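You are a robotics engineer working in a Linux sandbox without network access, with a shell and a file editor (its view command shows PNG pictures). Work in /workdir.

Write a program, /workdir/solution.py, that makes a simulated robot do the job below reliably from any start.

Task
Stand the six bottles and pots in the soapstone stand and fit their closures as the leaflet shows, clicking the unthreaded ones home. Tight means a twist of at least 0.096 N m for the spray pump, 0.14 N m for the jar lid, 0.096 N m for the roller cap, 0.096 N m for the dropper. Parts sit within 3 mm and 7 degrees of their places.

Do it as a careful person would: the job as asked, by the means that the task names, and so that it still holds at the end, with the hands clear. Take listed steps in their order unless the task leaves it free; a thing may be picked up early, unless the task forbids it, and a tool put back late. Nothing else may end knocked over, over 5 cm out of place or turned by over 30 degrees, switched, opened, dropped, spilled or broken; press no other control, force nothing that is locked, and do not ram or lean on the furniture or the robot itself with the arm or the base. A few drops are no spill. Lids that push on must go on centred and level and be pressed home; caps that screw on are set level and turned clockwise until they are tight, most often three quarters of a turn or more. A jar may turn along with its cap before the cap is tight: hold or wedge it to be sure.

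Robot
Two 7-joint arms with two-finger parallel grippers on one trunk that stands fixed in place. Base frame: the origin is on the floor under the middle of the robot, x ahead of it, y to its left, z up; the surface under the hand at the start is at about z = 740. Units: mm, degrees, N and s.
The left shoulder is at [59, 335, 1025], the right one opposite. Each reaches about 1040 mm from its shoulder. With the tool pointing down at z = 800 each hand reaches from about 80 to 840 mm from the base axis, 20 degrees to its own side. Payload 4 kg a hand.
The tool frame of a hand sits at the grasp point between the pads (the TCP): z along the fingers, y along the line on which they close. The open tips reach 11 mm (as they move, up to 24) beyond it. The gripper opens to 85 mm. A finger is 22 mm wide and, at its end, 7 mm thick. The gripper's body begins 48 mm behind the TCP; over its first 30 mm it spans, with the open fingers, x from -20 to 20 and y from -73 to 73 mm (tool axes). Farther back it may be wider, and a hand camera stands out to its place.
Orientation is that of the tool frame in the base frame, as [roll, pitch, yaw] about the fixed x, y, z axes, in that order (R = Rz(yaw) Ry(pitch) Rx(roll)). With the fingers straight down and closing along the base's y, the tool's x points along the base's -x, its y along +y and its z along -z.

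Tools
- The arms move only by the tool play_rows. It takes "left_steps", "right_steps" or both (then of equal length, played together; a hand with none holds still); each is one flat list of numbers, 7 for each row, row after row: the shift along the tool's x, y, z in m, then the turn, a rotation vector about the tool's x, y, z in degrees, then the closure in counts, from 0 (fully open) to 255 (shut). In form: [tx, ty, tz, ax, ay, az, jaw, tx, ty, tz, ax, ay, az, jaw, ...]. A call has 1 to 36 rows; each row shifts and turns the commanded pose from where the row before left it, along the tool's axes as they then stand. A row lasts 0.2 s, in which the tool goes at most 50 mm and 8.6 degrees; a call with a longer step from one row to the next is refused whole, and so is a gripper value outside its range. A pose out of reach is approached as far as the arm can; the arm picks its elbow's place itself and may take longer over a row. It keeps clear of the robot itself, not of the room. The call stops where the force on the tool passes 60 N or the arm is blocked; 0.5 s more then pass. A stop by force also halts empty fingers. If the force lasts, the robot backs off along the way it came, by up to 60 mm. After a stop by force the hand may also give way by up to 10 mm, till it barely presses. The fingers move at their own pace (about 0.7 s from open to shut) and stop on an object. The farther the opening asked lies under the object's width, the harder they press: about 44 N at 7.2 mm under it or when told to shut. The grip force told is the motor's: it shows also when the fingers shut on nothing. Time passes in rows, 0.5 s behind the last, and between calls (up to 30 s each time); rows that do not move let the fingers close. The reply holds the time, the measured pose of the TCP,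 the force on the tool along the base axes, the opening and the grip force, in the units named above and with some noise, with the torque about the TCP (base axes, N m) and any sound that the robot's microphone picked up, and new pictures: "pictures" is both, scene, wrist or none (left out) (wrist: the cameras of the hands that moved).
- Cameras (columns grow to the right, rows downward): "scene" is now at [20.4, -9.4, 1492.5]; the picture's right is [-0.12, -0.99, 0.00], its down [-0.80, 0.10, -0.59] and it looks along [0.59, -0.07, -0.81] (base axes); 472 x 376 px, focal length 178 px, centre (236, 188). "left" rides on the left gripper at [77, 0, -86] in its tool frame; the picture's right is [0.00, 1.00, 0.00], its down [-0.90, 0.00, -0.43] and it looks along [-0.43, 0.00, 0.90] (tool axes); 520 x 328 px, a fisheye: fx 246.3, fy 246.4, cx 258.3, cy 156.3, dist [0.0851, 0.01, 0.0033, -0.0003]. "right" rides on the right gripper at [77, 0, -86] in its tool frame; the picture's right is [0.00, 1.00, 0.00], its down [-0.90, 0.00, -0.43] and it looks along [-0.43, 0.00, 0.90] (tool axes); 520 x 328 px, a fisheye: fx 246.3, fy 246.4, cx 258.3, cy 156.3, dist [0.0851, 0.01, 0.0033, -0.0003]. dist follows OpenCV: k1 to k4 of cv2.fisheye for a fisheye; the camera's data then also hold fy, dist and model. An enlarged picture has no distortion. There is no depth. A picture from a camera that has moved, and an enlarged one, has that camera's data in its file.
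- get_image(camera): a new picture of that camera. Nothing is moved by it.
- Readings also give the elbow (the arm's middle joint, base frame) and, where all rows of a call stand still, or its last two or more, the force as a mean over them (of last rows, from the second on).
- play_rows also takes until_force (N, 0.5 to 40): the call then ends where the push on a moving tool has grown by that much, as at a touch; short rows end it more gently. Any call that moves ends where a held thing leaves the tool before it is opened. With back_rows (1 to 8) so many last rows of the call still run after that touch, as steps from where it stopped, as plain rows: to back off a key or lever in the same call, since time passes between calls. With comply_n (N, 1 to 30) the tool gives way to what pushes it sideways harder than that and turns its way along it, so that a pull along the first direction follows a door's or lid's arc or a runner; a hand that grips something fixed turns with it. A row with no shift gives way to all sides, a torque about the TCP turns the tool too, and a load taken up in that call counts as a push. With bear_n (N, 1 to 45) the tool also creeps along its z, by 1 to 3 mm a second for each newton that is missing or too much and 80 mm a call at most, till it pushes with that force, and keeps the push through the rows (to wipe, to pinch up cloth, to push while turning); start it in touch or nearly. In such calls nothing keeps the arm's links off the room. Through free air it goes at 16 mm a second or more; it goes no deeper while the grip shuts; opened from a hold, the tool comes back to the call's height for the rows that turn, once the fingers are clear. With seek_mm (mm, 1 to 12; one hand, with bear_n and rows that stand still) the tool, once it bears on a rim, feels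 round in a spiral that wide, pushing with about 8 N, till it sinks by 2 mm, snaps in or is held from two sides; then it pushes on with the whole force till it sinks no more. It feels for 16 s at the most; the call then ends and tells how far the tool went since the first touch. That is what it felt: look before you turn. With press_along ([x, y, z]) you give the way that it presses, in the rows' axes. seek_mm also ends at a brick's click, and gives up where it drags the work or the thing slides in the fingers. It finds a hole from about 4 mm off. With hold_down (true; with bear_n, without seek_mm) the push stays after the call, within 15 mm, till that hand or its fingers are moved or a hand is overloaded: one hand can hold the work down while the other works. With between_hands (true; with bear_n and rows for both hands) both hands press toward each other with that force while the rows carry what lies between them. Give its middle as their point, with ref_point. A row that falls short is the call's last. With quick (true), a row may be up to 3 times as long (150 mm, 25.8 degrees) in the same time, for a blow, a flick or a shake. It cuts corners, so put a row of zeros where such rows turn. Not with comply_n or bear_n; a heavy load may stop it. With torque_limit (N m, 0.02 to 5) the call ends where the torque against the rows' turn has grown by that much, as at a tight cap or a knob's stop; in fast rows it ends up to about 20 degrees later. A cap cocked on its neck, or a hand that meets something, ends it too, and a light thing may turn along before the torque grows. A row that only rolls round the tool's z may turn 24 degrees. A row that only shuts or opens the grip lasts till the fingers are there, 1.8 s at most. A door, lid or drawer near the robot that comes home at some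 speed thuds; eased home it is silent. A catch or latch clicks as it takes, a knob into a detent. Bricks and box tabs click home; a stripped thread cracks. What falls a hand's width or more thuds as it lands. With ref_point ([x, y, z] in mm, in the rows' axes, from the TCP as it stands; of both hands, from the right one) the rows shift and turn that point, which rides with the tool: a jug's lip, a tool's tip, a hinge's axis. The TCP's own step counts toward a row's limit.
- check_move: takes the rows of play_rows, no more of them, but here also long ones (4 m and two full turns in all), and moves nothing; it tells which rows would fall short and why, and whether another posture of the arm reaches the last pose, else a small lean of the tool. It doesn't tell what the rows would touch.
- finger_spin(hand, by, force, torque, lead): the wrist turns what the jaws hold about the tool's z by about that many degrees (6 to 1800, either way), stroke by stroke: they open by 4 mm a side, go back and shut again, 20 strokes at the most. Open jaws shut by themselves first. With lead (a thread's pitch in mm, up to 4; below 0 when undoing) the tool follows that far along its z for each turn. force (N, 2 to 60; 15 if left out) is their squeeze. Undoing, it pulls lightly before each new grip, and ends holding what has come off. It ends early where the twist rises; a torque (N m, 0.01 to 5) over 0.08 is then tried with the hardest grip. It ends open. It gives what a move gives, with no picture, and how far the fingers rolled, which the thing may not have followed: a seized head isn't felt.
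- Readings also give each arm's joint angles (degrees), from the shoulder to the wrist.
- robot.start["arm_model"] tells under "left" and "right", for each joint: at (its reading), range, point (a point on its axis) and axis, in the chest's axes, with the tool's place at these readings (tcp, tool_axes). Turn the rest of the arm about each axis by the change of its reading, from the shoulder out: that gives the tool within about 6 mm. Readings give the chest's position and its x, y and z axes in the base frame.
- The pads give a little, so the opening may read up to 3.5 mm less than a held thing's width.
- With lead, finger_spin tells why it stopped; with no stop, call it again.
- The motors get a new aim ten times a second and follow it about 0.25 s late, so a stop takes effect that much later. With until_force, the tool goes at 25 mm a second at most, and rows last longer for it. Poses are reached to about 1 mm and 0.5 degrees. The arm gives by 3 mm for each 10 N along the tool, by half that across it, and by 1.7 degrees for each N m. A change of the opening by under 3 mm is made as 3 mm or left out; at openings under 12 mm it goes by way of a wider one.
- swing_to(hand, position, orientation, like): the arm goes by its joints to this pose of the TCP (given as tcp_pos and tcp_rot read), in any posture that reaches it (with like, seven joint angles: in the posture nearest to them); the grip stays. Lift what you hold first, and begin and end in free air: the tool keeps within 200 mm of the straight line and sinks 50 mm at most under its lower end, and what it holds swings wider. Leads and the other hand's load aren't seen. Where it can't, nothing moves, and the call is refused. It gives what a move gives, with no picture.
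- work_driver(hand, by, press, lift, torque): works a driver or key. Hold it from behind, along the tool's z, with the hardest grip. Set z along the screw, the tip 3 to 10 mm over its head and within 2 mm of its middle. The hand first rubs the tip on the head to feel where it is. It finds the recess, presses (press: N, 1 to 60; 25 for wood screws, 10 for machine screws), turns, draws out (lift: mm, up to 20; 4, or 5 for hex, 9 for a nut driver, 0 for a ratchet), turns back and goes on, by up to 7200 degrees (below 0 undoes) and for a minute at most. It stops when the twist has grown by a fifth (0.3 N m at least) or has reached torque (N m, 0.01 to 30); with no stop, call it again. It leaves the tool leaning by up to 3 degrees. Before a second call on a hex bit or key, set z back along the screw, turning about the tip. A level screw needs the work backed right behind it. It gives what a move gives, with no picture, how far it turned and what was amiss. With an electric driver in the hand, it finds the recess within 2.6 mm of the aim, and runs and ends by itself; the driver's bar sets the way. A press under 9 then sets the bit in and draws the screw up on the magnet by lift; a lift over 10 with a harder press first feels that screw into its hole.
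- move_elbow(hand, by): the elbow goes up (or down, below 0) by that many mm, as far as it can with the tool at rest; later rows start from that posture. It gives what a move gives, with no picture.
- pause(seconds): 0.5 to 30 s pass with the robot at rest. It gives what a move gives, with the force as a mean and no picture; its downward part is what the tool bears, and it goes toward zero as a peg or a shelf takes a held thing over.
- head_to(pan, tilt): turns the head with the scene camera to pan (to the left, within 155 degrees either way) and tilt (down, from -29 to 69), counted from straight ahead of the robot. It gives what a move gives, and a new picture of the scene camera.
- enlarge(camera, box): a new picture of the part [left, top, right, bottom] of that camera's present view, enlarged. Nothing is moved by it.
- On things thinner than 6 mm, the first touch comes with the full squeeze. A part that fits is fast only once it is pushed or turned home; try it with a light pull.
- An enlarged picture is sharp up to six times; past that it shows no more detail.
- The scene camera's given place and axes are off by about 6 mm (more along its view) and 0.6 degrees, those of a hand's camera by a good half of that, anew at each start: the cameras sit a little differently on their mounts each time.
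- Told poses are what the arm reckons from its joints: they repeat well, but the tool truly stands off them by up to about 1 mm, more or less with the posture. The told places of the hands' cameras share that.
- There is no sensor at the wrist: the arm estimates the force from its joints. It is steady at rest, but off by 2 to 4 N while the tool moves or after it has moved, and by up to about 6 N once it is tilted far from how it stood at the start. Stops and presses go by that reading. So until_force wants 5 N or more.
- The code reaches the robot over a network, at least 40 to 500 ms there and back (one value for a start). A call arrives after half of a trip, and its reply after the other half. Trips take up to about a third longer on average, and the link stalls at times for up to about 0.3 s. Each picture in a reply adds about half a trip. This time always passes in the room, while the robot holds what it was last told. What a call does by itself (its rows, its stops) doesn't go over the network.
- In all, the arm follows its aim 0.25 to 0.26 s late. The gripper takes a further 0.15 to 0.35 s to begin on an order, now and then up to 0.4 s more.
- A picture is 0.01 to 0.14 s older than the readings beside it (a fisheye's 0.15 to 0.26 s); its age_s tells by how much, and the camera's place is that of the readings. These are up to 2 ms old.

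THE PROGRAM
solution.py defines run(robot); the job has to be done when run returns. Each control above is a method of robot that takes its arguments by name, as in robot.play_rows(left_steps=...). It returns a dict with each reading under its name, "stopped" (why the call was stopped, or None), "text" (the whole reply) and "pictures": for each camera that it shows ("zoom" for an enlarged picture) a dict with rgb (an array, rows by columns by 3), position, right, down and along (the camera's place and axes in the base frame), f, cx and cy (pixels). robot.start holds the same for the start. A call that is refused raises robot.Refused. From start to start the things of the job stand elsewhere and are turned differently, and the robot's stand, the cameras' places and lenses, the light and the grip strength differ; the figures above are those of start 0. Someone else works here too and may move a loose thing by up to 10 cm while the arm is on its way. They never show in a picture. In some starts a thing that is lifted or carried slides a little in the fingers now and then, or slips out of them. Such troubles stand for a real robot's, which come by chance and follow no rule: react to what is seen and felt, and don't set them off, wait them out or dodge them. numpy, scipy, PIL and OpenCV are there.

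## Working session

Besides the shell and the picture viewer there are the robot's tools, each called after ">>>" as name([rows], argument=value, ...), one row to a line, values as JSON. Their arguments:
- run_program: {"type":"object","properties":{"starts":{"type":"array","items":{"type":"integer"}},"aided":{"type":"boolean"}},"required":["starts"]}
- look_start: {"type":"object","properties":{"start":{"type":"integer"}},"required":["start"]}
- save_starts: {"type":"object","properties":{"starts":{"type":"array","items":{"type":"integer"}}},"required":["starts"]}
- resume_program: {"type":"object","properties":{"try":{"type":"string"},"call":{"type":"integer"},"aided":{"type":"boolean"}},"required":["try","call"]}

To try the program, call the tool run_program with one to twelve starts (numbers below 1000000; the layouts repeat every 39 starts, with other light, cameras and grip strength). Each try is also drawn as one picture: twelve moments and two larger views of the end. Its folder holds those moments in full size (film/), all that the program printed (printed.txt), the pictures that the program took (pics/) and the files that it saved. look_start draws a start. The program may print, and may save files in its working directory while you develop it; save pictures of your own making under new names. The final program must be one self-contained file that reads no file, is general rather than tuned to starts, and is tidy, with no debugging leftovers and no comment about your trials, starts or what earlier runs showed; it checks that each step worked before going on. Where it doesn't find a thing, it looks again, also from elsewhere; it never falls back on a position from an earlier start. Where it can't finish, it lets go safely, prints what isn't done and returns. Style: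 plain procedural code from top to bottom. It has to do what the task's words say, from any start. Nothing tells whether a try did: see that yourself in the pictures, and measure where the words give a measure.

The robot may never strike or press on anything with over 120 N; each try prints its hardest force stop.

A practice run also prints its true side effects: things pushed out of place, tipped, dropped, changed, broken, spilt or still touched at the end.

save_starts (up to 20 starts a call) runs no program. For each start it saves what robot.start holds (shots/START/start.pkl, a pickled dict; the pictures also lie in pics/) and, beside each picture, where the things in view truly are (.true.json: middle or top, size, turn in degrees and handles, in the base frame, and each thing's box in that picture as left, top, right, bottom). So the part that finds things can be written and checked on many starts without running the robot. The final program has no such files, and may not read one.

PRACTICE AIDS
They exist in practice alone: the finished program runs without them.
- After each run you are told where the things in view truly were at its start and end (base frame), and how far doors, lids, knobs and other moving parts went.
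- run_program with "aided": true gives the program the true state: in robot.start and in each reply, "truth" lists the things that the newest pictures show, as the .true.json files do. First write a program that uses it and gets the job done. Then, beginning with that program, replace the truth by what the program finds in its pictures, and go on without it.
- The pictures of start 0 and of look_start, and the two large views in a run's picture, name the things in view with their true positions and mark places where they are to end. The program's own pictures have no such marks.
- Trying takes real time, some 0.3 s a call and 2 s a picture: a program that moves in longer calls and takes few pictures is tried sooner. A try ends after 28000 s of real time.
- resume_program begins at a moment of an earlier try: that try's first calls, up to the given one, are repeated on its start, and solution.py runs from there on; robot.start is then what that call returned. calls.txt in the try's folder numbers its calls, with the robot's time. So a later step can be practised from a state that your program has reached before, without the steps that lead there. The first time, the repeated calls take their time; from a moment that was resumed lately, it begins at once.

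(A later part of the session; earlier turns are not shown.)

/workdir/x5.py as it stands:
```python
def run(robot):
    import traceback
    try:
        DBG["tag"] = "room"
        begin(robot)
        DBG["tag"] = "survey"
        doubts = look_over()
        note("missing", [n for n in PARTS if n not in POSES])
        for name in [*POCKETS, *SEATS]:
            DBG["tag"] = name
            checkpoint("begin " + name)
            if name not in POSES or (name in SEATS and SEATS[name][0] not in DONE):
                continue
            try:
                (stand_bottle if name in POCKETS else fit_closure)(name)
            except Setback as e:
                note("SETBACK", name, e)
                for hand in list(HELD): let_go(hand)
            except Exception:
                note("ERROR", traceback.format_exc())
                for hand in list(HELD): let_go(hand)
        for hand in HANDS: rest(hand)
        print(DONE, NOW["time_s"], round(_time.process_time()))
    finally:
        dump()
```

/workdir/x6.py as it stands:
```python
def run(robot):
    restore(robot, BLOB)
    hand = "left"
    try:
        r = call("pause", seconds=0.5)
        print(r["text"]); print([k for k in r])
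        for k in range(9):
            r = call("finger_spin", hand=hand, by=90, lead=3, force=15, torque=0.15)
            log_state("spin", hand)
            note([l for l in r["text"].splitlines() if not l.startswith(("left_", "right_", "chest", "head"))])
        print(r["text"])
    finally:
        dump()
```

```bash
cd /workdir && wc -l src/*.py dbg.py x5.py x6.py && cat src/a_kin.py src/b_shapes.py
```

```text
  157 src/a_kin.py
  242 src/b_shapes.py
  215 src/c_motion.py
   89 src/d_camera.py
   76 src/e_room.py
  150 src/f_edges.py
  277 src/g_find.py
  111 src/g_look.py
   99 src/h_track.py
  164 src/i_plan.py
   86 src/j_hands.py
  160 src/k_job.py
   48 dbg.py
   25 x5.py
   13 x6.py
 1912 total
import itertools

import cv2
import numpy as np
from scipy import ndimage, optimize
from scipy.spatial.transform import Rotation

HANDS = ("left", "right")
UP = np.array([0.0, 0.0, 1.0])
TABLE = 740.0
BACK = 45.0    # how far from a grip the hand comes and goes along its fingers
REST = {"left": [300, 320, 1080], "right": [280, -540, 1080]}
LINK = {}      # the robot
NOW = {}       # its newest readings
ARMS = {}      # joint axes of each arm
CAMERAS = {}   # lens, mount and measured correction of each hand's camera
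ROOM = {}      # table, walls, boards and what else stays where it is
POSES = {}     # where each loose thing was last seen
HELD = {}      # hand: (part, its pose in the tool frame)
DONE = []      # parts that are in their places
JAWS = {}      # hand: opening asked for


class Setback(Exception):
    """A step did not go as planned."""


def unit(v):
    v = np.asarray(v, float)
    return v / np.maximum(np.linalg.norm(v, axis=-1, keepdims=True), 1e-12)


def turn(vector):
    """Rotation matrix of a rotation vector in degrees."""
    return Rotation.from_rotvec(np.asarray(vector, float), degrees=True).as_matrix()


def frame(rotation, position):
    pose = np.eye(4)
    pose[:3, :3] = rotation
    pose[:3, 3] = position
    return pose


def shifted(pose, shift):
    return frame(pose[:3, :3], pose[:3, 3] + shift)


def placed(pose, points):
    return np.asarray(points, float) @ pose[:3, :3].T + pose[:3, 3]


def inverse(pose):
    return frame(pose[:3, :3].T, -pose[:3, :3].T @ pose[:3, 3])


def angle_between(a, b):
    return float(np.degrees(np.arccos(np.clip(unit(a) @ unit(b), -1, 1))))


def turn_between(a, b):
    return Rotation.from_matrix(a[:3, :3].T @ b[:3, :3]).as_rotvec(degrees=True)


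def hand_down(yaw, lean=0.0):
    """Fingers down, camera toward the heading yaw; a positive lean raises the camera's side."""
    return turn([0, 0, yaw]) @ turn([0, -lean, 0]) @ np.diag([1.0, -1.0, -1.0])


def learn_arms(start):
    chest = np.array(start["chest position"], float)
    axes = np.array(start["chest axes"], float)
    for hand in HANDS:
        model = start["arm_model"][hand]
        ARMS[hand] = {"at": np.array(model["at"], float), "range": np.array(model["range"], float),
                      "point": np.array(model["point"]) @ axes + chest,
                      "axis": unit(np.array(model["axis"]) @ axes),
                      "tcp": np.array(model["tcp"]) @ axes + chest,
                      "tool": (np.array(model["tool_axes"]) @ axes).T}


def forward(hand, joints):
    """Joint points, joint axes, TCP and tool axes for a batch of joint readings."""
    arm = ARMS[hand]
    count = len(joints)
    rotation = np.tile(np.eye(3), (count, 1, 1))
    shift = np.zeros((count, 3))
    points, axes = np.zeros((count, 7, 3)), np.zeros((count, 7, 3))
    change = np.radians(joints - arm["at"])
    for i in range(7):
        x, y, z = arm["axis"][i]
        cross = np.array([[0, -z, y], [z, 0, -x], [-y, x, 0]])
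        points[:, i] = rotation @ arm["point"][i] + shift
        axes[:, i] = rotation @ arm["axis"][i]
        angle = change[:, i, None, None]
        rotation = rotation @ (np.eye(3) + np.sin(angle) * cross + (1 - np.cos(angle)) * (cross @ cross))
        shift = points[:, i] - rotation @ arm["point"][i]
    return points, axes, rotation @ arm["tcp"] + shift, rotation @ arm["tool"]


def solve_joints(hand, poses, joints, rounds=12, free=np.ones(7)):
    """Least-change joint angles for a batch of tool poses, and what each misses by."""
    joints = np.array(joints, float)
    for _ in range(rounds):
        points, axes, tcp, tool = forward(hand, joints)
        twist = Rotation.from_matrix(poses[:, :3, :3] @ tool.transpose(0, 2, 1)).as_rotvec()
        error = np.concatenate([(poses[:, :3, 3] - tcp) / 300, twist], axis=1)
        miss = 300 * np.linalg.norm(error, axis=1)
        if miss.max() < 0.2:
            break
        jacobian = np.concatenate([np.cross(axes, tcp[:, None] - points) / 300, axes], axis=2) * free[:, None]
        gram = jacobian.transpose(0, 2, 1) @ jacobian + 1e-3 * np.eye(6)
        step = (jacobian @ np.linalg.solve(gram, error[..., None]))[..., 0]
        joints += np.degrees(step / np.maximum(1, np.abs(step).max(axis=1, keepdims=True) / 0.6))
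        joints[:, 3] = np.maximum(joints[:, 3], 3)
    return joints, miss


def postures(hand, poses, swivel):
    """Elbow-up joint angles for a batch of tool poses, once for each way that the wrist can bend."""
    arm = ARMS[hand]
    upper, lower, end = np.linalg.norm(np.diff([*arm["point"][[1, 3, 5]], arm["tcp"]], axis=0), axis=1)
    wrist = poses[:, :3, 3] - poses[:, :3, 2] * end
    out = wrist - arm["point"][1]
    span = np.linalg.norm(out, axis=1)
    bend = np.arccos(np.clip((span ** 2 - upper ** 2 - lower ** 2) / (2 * upper * lower), -0.9, 0.99))
    ahead, aside = (lower * np.sin(bend) * part(np.radians(swivel)) for part in (np.cos, np.sin))
    along = upper + lower * np.cos(bend)
    joints = np.zeros((len(poses), 7))
    joints[:, 1] = np.arccos(np.clip(out[:, 2] / np.hypot(along, ahead), -1, 1)) - np.arctan2(ahead, along)
    outward = along * np.sin(joints[:, 1]) + ahead * np.cos(joints[:, 1])
    joints[:, 0] = np.arctan2(out[:, 1], out[:, 0]) + np.arctan2(aside, outward)
    joints[:, 2], joints[:, 3] = np.radians(swivel), bend
    joints = np.degrees(joints)
    joints[:, [0, 2]] *= np.sign(arm["axis"][0, 2])
    axes, _, tool = forward(hand, joints)[1:]
    basis = np.stack([np.cross(axes[:, 5], axes[:, 4]), axes[:, 5], axes[:, 4]], axis=2)
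    rest = basis.transpose(0, 2, 1) @ poses[:, :3, :3] @ tool.transpose(0, 2, 1) @ basis
    joints[:, 4:] = np.degrees([np.arctan2(rest[:, 1, 2], rest[:, 0, 2]), np.arccos(np.clip(rest[:, 2, 2], -1, 1)),
                                np.arctan2(rest[:, 2, 1], -rest[:, 2, 0])]).T
    joints, miss = solve_joints(hand, poses, joints, 5, np.array([1.0, 1, 0, 1, 1, 1, 1]))
    both = np.array([joints, joints * [1, 1, 1, 1, 1, -1, 1] + [0, 0, 0, 0, 180, 0, 180]])
    both = (both + 180) % 360 - 180
    return both, np.where(miss < 1, joint_room(hand, both), -1)


def joint_room(hand, joints):
    """Degrees left to the nearest joint limit."""
    low, high = ARMS[hand]["range"].T
    return np.minimum(joints - low, high - joints).min(axis=-1)


def tool_poses(hand, joints):
    tcp, tool = forward(hand, joints)[2:]
    poses = np.tile(np.eye(4), (len(joints), 1, 1))
    poses[:, :3, :3], poses[:, :3, 3] = tool, tcp
    return poses


def bottle(half, shoulder, neck, height):
    """Outline of a square bottle as rings (height, half width, corner radius)."""
    corner = 0.48 * half
    return [(0, half - 2, corner - 1), (2, half, corner), (shoulder - 4.5, half, corner),
            (shoulder - 1.3, half - 1.4, corner), (shoulder, neck, neck), (height, neck, neck)]


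def lathed(*profile):
    """Outline of a round thing from (height, radius) pairs."""
    return [(z, r, r) for z, r in profile]


PARTS = {
    "almond oil bottle": dict(rings=bottle(16, 54.5, 8.6, 68), mouth=(68, 6)),
    "roller bottle": dict(rings=bottle(13, 59.5, 8.1, 72), mouth=(72, 6)),
    "rose water bottle": dict(rings=bottle(18, 72.5, 8.6, 86), mouth=(86, 6)),
    "powder shaker": dict(rings=bottle(21, 51, 16.7, 62), mouth=(62, 14.3)),
    "kohl pot": dict(rings=bottle(15, 32, 7.7, 40), mouth=(40, 4.1)),
    "cream jar": dict(rings=bottle(24, 23.7, 21.2, 34), mouth=(34, 18)),
    "spray pump": dict(rings=lathed((0, 1.5), (54, 1.5), (59, 4.3), (62, 4.3), (62, 13), (77.3, 13), (79.5, 11),
                                    (79.5, 10), (85, 10), (86, 9), (86, 2), (94, 2))),
    "spray nozzle": dict(rings=lathed((0, 7.5), (12.5, 7.5), (14, 6.2)), mouth=(0, 3)),
    "spray cap": dict(rings=lathed((0, 13), (24, 13), (26, 11.3)), mouth=(0, 11)),
    "roller ball insert": dict(rings=lathed((0, 4.3), (1.5, 5.7), (7, 5.7), (7, 8.5), (9.5, 8.5), (9.5, 7.25),
                                            (16.5, 7.25), (18.3, 5.5), (18.3, 4.2), (20, 3), (21, 0.8))),
    "roller cap": dict(rings=lathed((0, 11.8), (28.3, 11.8), (30, 10.3)), mouth=(0, 10)),
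    "dropper": dict(rings=lathed((0, 1.5), (10, 3.2), (46, 3.2), (46, 12.4), (62, 12.4), (64, 10.5), (64, 8),
                                 (66, 8), (68, 6.3), (82, 7), (88.5, 5), (90, 3))),
    "inner disc": dict(rings=lathed((0, 17), (3, 18), (3, 20.5), (5, 20.5), (5, 5.8), (13, 5.8), (14, 5))),
    "jar lid": dict(rings=lathed((0, 25), (22, 25), (24, 23.3)), mouth=(0, 22.5)),
    "kohl stick": dict(rings=lathed((0, 1.1), (2, 1.5), (20, 1.5), (24, 3.6), (28, 3.6), (28, 7.2), (41, 7.2),
                                    (44.5, 4), (49.5, 5), (55, 0.3))),
    "sifter": dict(rings=lathed((0, 13), (1.5, 14), (6, 14), (6, 17), (13, 17), (14, 16.2))),
    "shaker cap": dict(rings=lathed((0, 21), (20, 21), (22, 19.4)), mouth=(0, 18)),
}
SLEEVES = {"long sleeve": (78, 8.8, 4.7), "middle sleeve": (62, 8.6, 4), "short sleeve": (32, 8, 4),
           "ring": (10, 10.2, 6.2)}
PARTS.update({name: dict(rings=lathed((0, radius), (high, radius)), mouth=(high, bore))
              for name, (high, radius, bore) in SLEEVES.items()})

# A colour is a stretch between two tints, taken against the stand's, and a tolerance.
WHITE = (0.01, 0.07, 0.06, -0.02, 0.05)
GOLD = (0.08, -0.62, 0.3, -1.0, 0.1)
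WOOD = (0.12, -0.2, 0.22, -0.36, 0.06)
COLOURS = {"almond oil bottle": (0.45, -0.3, 0.6, -0.9, 0.08), "roller bottle": (-0.12, 0.45, -0.45, 0.85, 0.15),
           "rose water bottle": (0.4, 0.18, 0.62, 0.28, 0.08), "powder shaker": (0.17, -0.7, 0.4, -1.8, 0.12),
           "kohl pot": (0, 0.1, 0.04, 0.03, 0.12), "cream jar": (0.02, 0.05, 0.07, -0.15, 0.05), "spray pump": WHITE,
           "spray nozzle": (0.85, 0.36, 1.35, 0.65, 0.13), "spray cap": (0.17, 0.13, 0.25, 0.09, 0.05),
           "roller ball insert": WHITE, "roller cap": (-0.08, 0.1, 0.08, -0.02, 0.06), "dropper": (0, 0.1, 0.04, 0.03, 0.12),
           "inner disc": (-0.22, -0.15, -0.36, -0.27, 0.06), "jar lid": GOLD, "kohl stick": GOLD, "sifter": WHITE,
           "shaker cap": (0.42, -0.3, 0.75, -0.9, 0.09), "label": (0.03, -0.08, 0.14, -0.22, 0.07),
           **dict.fromkeys(SLEEVES, WOOD)}
LABELLED = ("almond oil bottle", "roller bottle", "rose water bottle", "powder shaker", "kohl pot")
DARK = ("kohl pot", "dropper")
MIRRORING = ("roller cap",)
SLEEVED = {"spray pump": "long sleeve", "dropper": "middle sleeve", "kohl stick": "short sleeve", "roller ball insert": "ring"}
POCKETS = {"almond oil bottle": (82, 38), "roller bottle": (0, 38), "rose water bottle": (-82, 38),
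           "powder shaker": (82, -30), "kohl pot": (0, -30), "cream jar": (-82, -30)}
# Stretches along its axis by which each part may be gripped.
GRIPS = {"almond oil bottle": [(2, 50), (56, 68)], "roller bottle": [(2, 55), (61, 72)],
         "rose water bottle": [(2, 68), (74, 86)], "powder shaker": [(2, 46), (53, 62)],
         "kohl pot": [(2, 27), (33, 40)], "cream jar": [(2, 19), (25, 34)], "spray pump": [(62, 77)],
         "spray nozzle": [(0, 12.5)], "spray cap": [(0, 24)], "roller ball insert": [(7, 16.5)],
         "roller cap": [(0, 28)], "dropper": [(46, 62)], "inner disc": [(5.5, 13), (1, 5)], "jar lid": [(0, 22)],
         "kohl stick": [(28, 41)], "sifter": [(6, 13)], "shaker cap": [(0, 20)]}
# In the leaflet's order: what each closure goes on, its height on that when home, and its twist in N m if threaded.
SEATS = {"spray pump": ("rose water bottle", 11, 0.096), "spray nozzle": ("spray pump", 87, 0),
         "spray cap": ("spray pump", 79.5, 0), "roller ball insert": ("roller bottle", 65, 0),
         "roller cap": ("roller bottle", 60, 0.096), "dropper": ("almond oil bottle", 9, 0.096),
         "inner disc": ("cream jar", 31, 0), "jar lid": ("cream jar", 24.5, 0.14), "kohl stick": ("kohl pot", 12, 0),
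         "sifter": ("powder shaker", 56, 0), "shaker cap": ("powder shaker", 51.5, 0)}
STAND = {"half": (125, 70), "high": 23, "depth": 15}
BOARD = {"half": (150, 140), "high": 10, "rim": 4}
LEAFLET = {"high": 310, "lean": 12}


def prism(pose, half_x, half_y, low, high, corner=0.0):
    """A rounded box along a pose's z, as one row: axes, centre, half sizes, corner radius."""
    centre = placed(pose, [0, 0, (low + high) / 2])
    return np.r_[pose[:3, :3].ravel(), centre, half_x, half_y, (high - low) / 2, corner]


def prism_distance(points, prisms):
    """Signed distances of points (..., n, 3) from prisms (..., 16)."""
    axes = prisms[..., :9].reshape(prisms.shape[:-1] + (3, 3))
    local = np.abs((points - prisms[..., None, 9:12]) @ axes) - prisms[..., None, 12:15]
    corner = prisms[..., None, 15]
    x, y, z = local[..., 0] + corner, local[..., 1] + corner, local[..., 2]
    side = np.hypot(np.maximum(x, 0), np.maximum(y, 0)) + np.minimum(np.maximum(x, y), 0) - corner
    return np.hypot(np.maximum(side, 0), np.maximum(z, 0)) + np.minimum(np.maximum(side, z), 0)


def blocked(points, directions, prisms, margin=0.0):
    """Which rays from points along directions run into one of the prisms."""
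    if len(prisms) == 0:
        return np.zeros(len(points), bool)
    axes, half = prisms[:, :9].reshape(-1, 3, 3), prisms[:, None, 12:15] + margin
    start, way = (points - prisms[:, None, 9:12]) @ axes, directions @ axes + 1e-9
    ends = (-half - start) / way, (half - start) / way
    near, far = np.minimum(*ends).max(axis=2), np.maximum(*ends).min(axis=2)
    radius = (np.linalg.norm(prisms[:, 12:14] - prisms[:, 15:], axis=1) + prisms[:, 15] + margin)[:, None]
    start, way = start[..., :2], way[..., :2]
    speed = (way * way).sum(axis=2) + 1e-12
    middle = -(start * way).sum(axis=2) / speed
    spread = middle ** 2 - ((start * start).sum(axis=2) - radius ** 2) / speed
    chord = np.sqrt(np.maximum(spread, 0))
    near, far = np.maximum(np.maximum(near, middle - chord), 0), np.minimum(np.minimum(far, middle + chord), 1)
    return ((spread > 0) & (far > near)).any(axis=0)


def part_prisms(name, pose):
    if name == "stand":
        return [prism(pose, *STAND["half"], -STAND["high"], 0)]
    stack = []
    rings = PARTS[name]["rings"]
    for below, above in zip(rings[:-1], rings[1:]):
        _, half, corner = max(below, above, key=lambda ring: ring[1])
        if above[0] - below[0] < 0.1:
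            continue
        if stack and abs(stack[-1][2] - half) < 1.7:
            stack[-1][1:] = [above[0], *max(stack[-1][2:], [half, corner])]
        else:
            stack.append([below[0], above[0], half, corner])
    return [prism(pose, half, half, low, high, corner) for low, high, half, corner in stack]


def ring_points(rings):
    """Points round each ring, the outward directions there and the length that each point stands for."""
    rings = np.array(rings, float)
    flat, corner = (rings[:, 1] - rings[:, 2])[:, None, None], rings[:, 2, None, None]
    square = flat.max() > 0
    bends = np.radians(np.linspace(0, 90, 6) if square else np.arange(0, 90, 7.5))
    outward, offsets = np.c_[np.cos(bends), np.sin(bends)], np.ones((len(bends), 2))
    if square:
        outward = np.r_[outward, np.tile([0, 1], (6, 1))]
        offsets = np.r_[offsets, np.c_[np.linspace(1, -1, 8)[1:-1], np.ones(6)]]
    quarters = [turn([0, 0, 90 * k])[:2, :2].T for k in range(4)]
    outward, offsets = (np.concatenate([rows @ quarter for quarter in quarters]) for rows in (outward, offsets))
    level = np.broadcast_to(rings[:, 0, None, None], (len(rings), len(outward), 1))
    points = np.concatenate([flat * offsets + corner * outward, level], axis=2)
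    lengths = np.linalg.norm(np.roll(points, 1, axis=1) - np.roll(points, -1, axis=1), axis=2) / 2
    return points, np.c_[outward, np.zeros(len(outward))], lengths


def prepare_shape(shape):
    """Add to a shape the surface points and normals that drawing and fitting it need."""
    rings = np.array(shape["rings"], float)
    points, outward, lengths = ring_points(rings)
    rise = np.diff(points, axis=0)
    sides = unit(outward * rise[..., 2:] - UP * (rise * outward).sum(axis=2, keepdims=True))
    cap = np.broadcast_to(UP, (1,) + outward.shape)
    shape.update(rings=rings, points=points, outward=outward, lengths=lengths, height=rings[-1, 0],
                 normals=np.concatenate([-cap, sides, cap]), radius=rings[:, 1].max(),
                 square=bool((rings[:, 1] > rings[:, 2]).any()))
    fine = np.arange(0.25, shape["height"], 0.5)
    shape["middle"] = UP * np.average(fine, weights=np.interp(fine, rings[:, 0], rings[:, 1]) ** 2)
    below, above = shape["normals"][:-1], shape["normals"][1:]
    shape["folds"] = np.degrees(np.arctan2(above[..., 2], (above * outward).sum(axis=2))
                                - np.arctan2(below[..., 2], (below * outward).sum(axis=2)))
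    hull = cv2.convexHull(np.r_[rings[:, [1, 0]], rings[:, [1, 0]] * [-1, 1]].astype(np.float32))[:, 0]
    shape["rests"] = [float(np.degrees(np.arctan2(run[1], run[0]))) for at, run in zip(hull, np.roll(hull, -1, axis=0) - hull)
                      if run[1] >= 0 and run @ run > 30 and 0.15 < (shape["middle"][1:] - at) @ run / (run @ run) < 0.9]
    shape["extent"] = np.linalg.norm(points - shape["middle"], axis=2).max()
    levels = np.linspace(0.03, 0.97, 14) * shape["height"]
    slices = np.stack([levels] + [np.interp(levels, rings[:, 0], rings[:, k]) for k in (1, 2)], axis=1)
    shape["skin"] = np.concatenate([points[:, ::4], ring_points(slices)[0][:, ::4]]).reshape(-1, 3)
    shape["core"] = np.array([prism(np.eye(4), half - 0.3, half - 0.3, a[0] + 0.2, b[0] - 0.2, corner - 0.3)
                              for a, b in zip(rings[:-1], rings[1:]) if b[0] - a[0] > 0.5
                              for half, corner in [min(a[1:], b[1:], key=lambda ring: ring[0])]])


def tip_reach(opening):
    """How far the fingertips stand out beyond the TCP at an opening."""
    return np.sqrt(57.5 ** 2 - (opening / 2 - 5.7) ** 2) - 33


def box_points(pose, half_x, half_y, low, high):
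    steps = np.linspace(-1, 1, 6)
    grid = np.stack(np.meshgrid(steps, steps, steps), axis=-1).reshape(-1, 3)
    shell = grid[np.abs(grid).max(axis=1) == 1]
    return placed(pose, shell * [half_x, half_y, (high - low) / 2] + [0, 0, (low + high) / 2])


def link_box(start, end, half_x, half_y):
    """A finger link between two points (y, z) of the tool frame."""
    run = np.subtract(end, start)
    rotation = turn([np.degrees(np.arctan2(-run[0], run[1])), 0, 0])
    return frame(rotation, [0, *start]), half_x, half_y, -half_y, np.linalg.norm(run) + half_y


def gripper_boxes(opening):
    """The hand in its tool frame as boxes; the first four are the fingers' ends."""
    tip, gap = tip_reach(opening), opening / 2
    swing = np.radians(43) * (1 - opening / 85.3)
    knuckle = np.array([30.6 + 31.8 * np.cos(swing - 0.13), -83.5 + 31.8 * np.sin(swing - 0.13)])
    boxes = []
    for half_x, near, far, low, high in ((11, 0, 7.3, -38, 0), (7, 7, 14, -38, -4), (12, 1, 20, -52, -37)):
        boxes += [(frame(np.eye(3), [0, side * (gap + (near + far) / 2), tip]), half_x, (far - near) / 2, low, high)
                  for side in (1, -1)]
    for side in (np.array([1, 1]), np.array([-1, 1])):
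        boxes.append(link_box(knuckle * side, [gap + 25.5, tip - 51] * side, 15, 7))
        boxes.append(link_box([13.2, -77.5] * side, [gap + 7.5, tip - 44.5] * side, 19.5, 6.5))
        boxes.append((frame(np.eye(3), [0, 22 * side[0], 0]), 16, 22, -98, -47))
    for yaw in (0, 45, 90, 135):
        boxes.append((frame(turn([0, 0, yaw]), [0, 0, 0]), 37, 15, -150, -97))
    boxes.append((frame(np.eye(3), [-44, 0, 0]), 12, 17, -122, -78))
    boxes.append((frame(turn([0, -25.4, 0]), [81, 0, -99]), 14, 14, -14, 14))
    boxes.append((frame(np.eye(3), [52, 0, 0]), 18, 6, -128, -100))
    boxes += [(frame(np.eye(3), [57, y, 0]), 23, 24, -164, -136) for y in (-23, 23)]
    return boxes


def nearest(poses, clusters, prisms, far=30.0):
    """Least distance, up to far, between prisms and each cluster of points carried by each pose."""
    gaps = np.full((len(poses), len(clusters)), far)
    centres = clusters.mean(axis=1)
    radii = np.linalg.norm(clusters - centres[:, None], axis=2).max(axis=1)
    reach = (np.linalg.norm(centres, axis=1) + radii).max()
    prisms = prisms[prism_distance(poses[:, :3, 3], prisms).min(axis=1) < reach + far]
    if len(prisms):
        middles = (centres @ poses[:, :3, :3].transpose(0, 2, 1) + poses[:, None, :3, 3]).reshape(-1, 3)
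        rough = prism_distance(middles, prisms).reshape(len(prisms), len(poses), -1) - radii
        which, pose, cluster = np.nonzero(rough < far)
        for at in range(0, len(which), 2000):
            w, p, c = which[at:at + 2000], pose[at:at + 2000], cluster[at:at + 2000]
            points = clusters[c] @ poses[p, :3, :3].transpose(0, 2, 1) + poses[p, None, :3, 3]
            np.minimum.at(gaps, (p, c), prism_distance(points, prisms[w]).min(axis=1))
    return gaps


def hand_points(opening):
    return np.array([box_points(*box) for box in gripper_boxes(opening)])


def arm_balls(hand, joints):
    """Centres of a chain of balls that fills the arm from the shoulder to the gripper."""
    points = forward(hand, np.asarray(joints, float))[0]
    corners = points[:, [1, 3, 5, 6]]
    return np.concatenate([corners[:, i, None] + np.linspace(0, 1, count)[:, None] *
                           (corners[:, i + 1] - corners[:, i])[:, None] for i, count in enumerate((9, 9, 6))], axis=1)
```

```bash
cd /workdir && cat src/c_motion.py src/d_camera.py
```

```text
def call(control, **arguments):
    try:
        reply = getattr(LINK["robot"], control)(**arguments)
    except LINK["robot"].Refused as refusal:
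        raise Setback(f"{control} was refused: {refusal}")
    NOW.update(reply)
    return reply


def tool(hand):
    return frame(Rotation.from_euler("xyz", NOW[hand + "_tcp_rot"], degrees=True).as_matrix(), NOW[hand + "_tcp_pos"])


def angles(hand):
    return np.array(NOW[hand + "_joint angles"], float)


def width(hand):
    return float(np.clip(NOW[hand + "_gripper_width"], 0, 85))


def other(hand):
    return HANDS[hand == "left"]


def arm_prisms(hand):
    """An arm with a wide berth round it, for the other arm to keep away from."""
    points = forward(hand, angles(hand)[None])[0][0]
    corners = [*points[[1, 3, 5]], tool(hand)[:3, 3]]
    rows = []
    for start, end, radius in zip(corners[:-1], corners[1:], (85, 85, 125)):
        axes = Rotation.align_vectors([end - start], [UP])[0].as_matrix()
        rows.append(prism(frame(axes, start), radius, radius, -60, np.linalg.norm(end - start) + 45, radius))
    return rows


def obstacles(hand=None, skip=()):
    """All that is in the way, with the other arm if a hand is named."""
    rows = [row for name, row in ROOM["fixtures"].items() if name not in skip] + (arm_prisms(other(hand)) if hand else [])
    for name, pose in POSES.items():
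        if name not in skip:
            rows += part_prisms(name, pose)
    return np.array(rows)


def part_clusters(name, pose):
    skin = PARTS[name]["skin"]
    thirds = np.array_split(skin[np.argsort(skin[:, 2], kind="stable")], 3)
    return placed(pose, [third[np.linspace(0, len(third) - 1, 152).astype(int)] for third in thirds])


def carried(hand):
    """Clusters of points on the hand and on what it holds, in the tool frame."""
    clusters = hand_points(width(hand))
    return np.concatenate([clusters, part_clusters(*HELD[hand])]) if hand in HELD else clusters


def arm_gaps(hand, joints, prisms):
    balls = arm_balls(hand, joints)
    prisms = prisms[prisms[:, 12:15].max(axis=1) > 25]
    gaps = prism_distance(balls.reshape(-1, 3), prisms).min(axis=0).reshape(len(joints), -1)
    return gaps.min(axis=1) - 50


def path_gaps(hand, joints, prisms):
    gaps = nearest(tool_poses(hand, joints), carried(hand), prisms).min(axis=1)
    return np.minimum(gaps, arm_gaps(hand, joints, prisms) - 8)


def best_postures(hand, poses, near, prisms):
    """For each tool pose the handiest joint angles and a cost, which is infinite out of reach."""
    poses = np.asarray(poses)
    best, cost = np.zeros((len(poses), 7)), np.full(len(poses), np.inf)
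    for swivel in (0, 22, -22, 45, -45, 70, -70):
        todo = np.nonzero(cost > abs(swivel) / 30)[0]
        for joints, room in zip(*postures(hand, poses[todo], swivel)) if len(todo) else ():
            gap = np.full(len(todo), -1.0)
            if (room > 6).any():
                gap[room > 6] = arm_gaps(hand, joints[room > 6], prisms)
            price = (abs(swivel) / 30 + np.abs(joints - near).max(axis=1) / 120 + np.maximum(0, 20 - room) / 7
                     + np.maximum(0, 45 - gap) / 12 + np.maximum(0, 20 - np.abs(joints[:, 5])) / 12
                     + np.maximum(0, 32 - joints[:, 3]) / 6)
            better = (gap > 20) & (joints[:, 3] > 18) & (price < cost[todo])
            best[todo[better]], cost[todo[better]] = joints[better], price[better]
    return best, cost


def between(start, end, step=10.0, angle=4.0):
    """Poses along the straight way from start to end, both included."""
    twist, shift = turn_between(start, end), end[:3, 3] - start[:3, 3]
    count = int(max(1, np.ceil(np.linalg.norm(shift) / step), np.ceil(np.linalg.norm(twist) / angle)))
    return np.array([frame(start[:3, :3] @ turn(twist * share), start[:3, 3] + shift * share)
                     for share in np.linspace(0, 1, count + 1)])


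def follow(hand, joints, start, end):
    """The joint angles that rows from start to end will pass through, or None where the arm can't follow."""
    path = [np.asarray(joints, float)]
    least = min(2, joint_room(hand, path[0]) - 1.5)
    for pose in between(start, end, 12, 5)[1:]:
        joints, miss = solve_joints(hand, pose[None], path[-1][None], 6)
        if miss[0] > 1 or joint_room(hand, joints[0]) < least or joints[0, 3] < min(12, path[0][3] - 1):
            return None
        path.append(joints[0])


def play(hand, rows, **options):
    """Play rows of shift (mm) and turn (degrees); returns the last reply."""
    counts = int(round(np.clip(255 * (1 - JAWS[hand] / 85), 0, 255)))
    for at in range(0, len(rows), 36):
        steps = [float(x) for row in rows[at:at + 36] for x in (*np.divide(row[:3], 1000), *row[3:], counts)]
        reply = call("play_rows", **{hand + "_steps": steps}, **options)
        if reply["stopped"]:
            break
    return reply


def rows_between(start, end, step, angle):
    poses = between(start, end, step, angle)
    return [[*(inverse(a) @ b)[:3, 3], *turn_between(a, b)] for a, b in zip(poses[:-1], poses[1:])]


def check_arrival(hand, goal, reply):
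    if reply["stopped"] or np.linalg.norm(tool(hand)[:3, 3] - goal[:3, 3]) > 4 or \
            np.linalg.norm(turn_between(tool(hand), goal)) > 3:
        raise Setback(f"the {hand} hand did not get there: {reply['stopped']}")


def glide(hand, goal, step=40.0, angle=8.0):
    check_arrival(hand, goal, play(hand, rows_between(tool(hand), goal, step, angle)))


def feel(hand, goal, force, step=4.0):
    """Go straight toward a goal; True if something was touched on the way."""
    return bool(play(hand, rows_between(tool(hand), goal, step, 2), until_force=force)["stopped"])


def set_jaws(hand, opening):
    JAWS[hand] = opening
    return play(hand, [np.zeros(6)])


def swing(hand, joints, goal):
    """Go by the joints, in pieces so short that the arm keeps to the way that was checked."""
    start = angles(hand)
    pieces = int(np.abs(joints - start)[:6].max() // 70) + 1
    for share in np.arange(1, pieces + 1) / pieces:
        like = start + share * (joints - start)
        pose = goal if share == 1 else tool_poses(hand, like[None])[0]
        check_arrival(hand, pose, call("swing_to", hand=hand, position=pose[:3, 3].tolist(), like=like.tolist(),
                                       orientation=Rotation.from_matrix(pose[:3, :3]).as_euler("xyz", True).tolist()))


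def joint_line(hand, start, end):
    coarse = tool_poses(hand, np.linspace(start, end, 9))[:, :3, 3]
    length = np.linalg.norm(np.diff(coarse, axis=0), axis=1).sum() + 2.5 * np.abs(end - start).max()
    return np.linspace(start, end, int(length / 12) + 2)


def route(hand, joints, start, goal, posture, prisms):
    """Legs (pose, joint angles or None for a straight line) that lead clear of everything, or None."""
    ends = path_gaps(hand, np.array([joints, posture]), prisms)
    margins = np.minimum(ends - 1.5, 12)
    straight = follow(hand, joints, start, goal) if np.abs(posture - joints).max() < 60 else None
    if straight is not None and np.abs(straight[-1] - posture).max() < 14 and \
            path_gaps(hand, straight, prisms).min() > max(margins.min(), 5):
        return [(goal, None)]
    for rise in (0, 50, 110, 180, 260):
        level = min(start[2, 3], goal[2, 3]) + rise
        tops = [shifted(pose, UP * max(0, level - pose[2, 3])) for pose in (start, goal)]
        lifts = [follow(hand, *leg) for leg in zip((joints, posture), (start, goal), tops)]
        if any(lift is None or path_gaps(hand, lift, prisms).min() < margin for lift, margin in zip(lifts, margins)):
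            continue
        if path_gaps(hand, joint_line(hand, lifts[0][-1], lifts[1][-1]), prisms).min() > 12:
            return [(tops[0], None), (tops[1], lifts[1][-1]), (goal, None)]
    return None


def travel(hand, goal, posture=None):
    """Bring the hand to a pose in free air without touching anything."""
    prisms = obstacles(hand)
    if posture is None:
        posture, cost = (row[0] for row in best_postures(hand, [goal], angles(hand), prisms))
        if not np.isfinite(cost):
            raise Setback(f"the {hand} hand can't reach {goal[:3, 3].round()}")
    legs = route(hand, angles(hand), tool(hand), goal, posture, prisms)
    side = 1 if hand == "left" else -1
    for stop in [frame(hand_down(yaw), [420, side * y, 1080]) for y in (130, 260) for yaw in (0, 90, -90)]:
        if legs is None:
            middle = postures(hand, stop[None], 0)[0][0, 0]
            halves = [route(hand, angles(hand), tool(hand), stop, middle, prisms),
                      route(hand, middle, stop, goal, posture, prisms)]
            legs = None if None in halves else halves[0] + halves[1]
    if legs is None:
        raise Setback(f"the {hand} hand has no free way to {goal[:3, 3].round()}")
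    for pose, joints in legs:
        if joints is not None:
            swing(hand, joints, pose)
        elif np.linalg.norm(pose[:3, 3] - tool(hand)[:3, 3]) > 2 or np.linalg.norm(turn_between(pose, tool(hand))) > 1:
            glide(hand, pose)


def rest(hand):
    """Take an arm out of the way, to its own side."""
    goal = frame(hand_down(0, -10), REST[hand])
    if np.linalg.norm(tool(hand)[:3, 3] - goal[:3, 3]) > 20:
        travel(hand, goal)


def engage(hand):
    """Make room for a hand to work."""
    rest(other(hand))


def camera_pose(picture):
    left, _, right = np.linalg.svd(np.stack([picture["right"], picture["down"], picture["along"]], axis=1))
    return frame(left @ right, picture["position"])


def learn_cameras(start):
    for hand in HANDS:
        picture = start["pictures"][hand]
        CAMERAS[hand] = {"mount": inverse(tool(hand)) @ camera_pose(picture), "fix": np.eye(4),
                         "f": np.array([picture["f"], picture["fy"]]), "dist": np.array(picture["dist"], float),
                         "centre": np.array([picture["cx"], picture["cy"]]), "size": picture["rgb"].shape[1::-1]}


def make_view(picture, hand=None):
    view = {"rgb": picture["rgb"], "f": picture["f"], "centre": np.array([picture["cx"], picture["cy"]]),
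            "told": camera_pose(picture), "pose": camera_pose(picture), "hand": hand}
    if hand:
        view.update(pose=view["told"] @ CAMERAS[hand]["fix"], tool=tool(hand), opening=width(hand),
                    held=HELD.get(hand))
    return view


def project(view, points):
    local = (points - view["pose"][:3, 3]) @ view["pose"][:3, :3]
    return view["centre"] + view["f"] * local[..., :2] / np.maximum(local[..., 2:], 1)


def inside(view, pixels, border=2):
    return ((pixels > border) & (pixels < np.array(view["rgb"].shape[1::-1]) - border)).all(axis=-1)


def sample(image, pixels, border=cv2.BORDER_REPLICATE):
    """The image's values at an array of pixel places."""
    flat = (pixels.reshape(-1, 2) - 0.5).astype(np.float32)
    grid = np.concatenate([flat, np.zeros((1024 - len(flat) % 1024, 2), np.float32)]).reshape(-1, 1024, 2)
    values = cv2.remap(image, grid, None, cv2.INTER_LINEAR, borderMode=border)
    return values.reshape((-1,) + image.shape[2:])[:len(flat)].reshape(pixels.shape[:-1] + image.shape[2:])


def snap(hand, box):
    return make_view(call("enlarge", camera=hand, box=[int(round(x)) for x in box])["pictures"]["zoom"], hand)


def lens_pixels(hand, points):
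    """Where the hand's camera shows points that are given in the tool frame."""
    camera = CAMERAS[hand]
    local = placed(inverse(camera["mount"] @ camera["fix"]), points)
    angle = np.arctan2(np.linalg.norm(local[..., :2], axis=-1), local[..., 2])
    bent = angle * np.polyval([*camera["dist"][::-1], 1], angle ** 2)
    return camera["centre"] + camera["f"] * unit(local[..., :2]) * bent[..., None]


def photograph(hand, points):
    """An enlarged picture of the hand's camera that just takes in some points."""
    camera = CAMERAS[hand]
    pixels = lens_pixels(hand, placed(inverse(tool(hand)), points))
    half = np.clip(np.ptp(pixels, axis=0).max() / 2, 36, 150)
    middle = np.clip((pixels.min(axis=0) + pixels.max(axis=0)) / 2, half + 1, np.array(camera["size"]) - half - 1)
    return snap(hand, [*(middle - half), *(middle + half)])


def settle():
    call("pause", seconds=0.5)


def ball(centre, radius):
    return centre + radius * np.r_[np.eye(3), -np.eye(3)]


def viewpoint(hand, target, distance, yaw, lean):
    """The tool pose at which the camera faces a target from some distance."""
    camera = frame(hand_down(yaw, lean), [0, 0, 0]) @ CAMERAS[hand]["mount"]
    return frame(hand_down(yaw, lean), target - distance * camera[:3, 2] - camera[:3, 3])


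def colours(view):
    """Brightness and two colour differences, a little smoothed."""
    if "colours" not in view:
        mix = np.array([[0.3, 0.4, 0.3], [0.9, -0.9, 0], [0.45, 0.45, -0.9]], np.float32)
        view["colours"] = cv2.GaussianBlur(view["rgb"].astype(np.float32) @ mix.T, (0, 0), 0.8)
    return view["colours"]


def tint(rgb):
    """Log ratios red to green and blue to green."""
    logs = np.log(np.asarray(rgb, np.float32) + 6)
    return logs[..., [0, 2]] - logs[..., 1:2]
```

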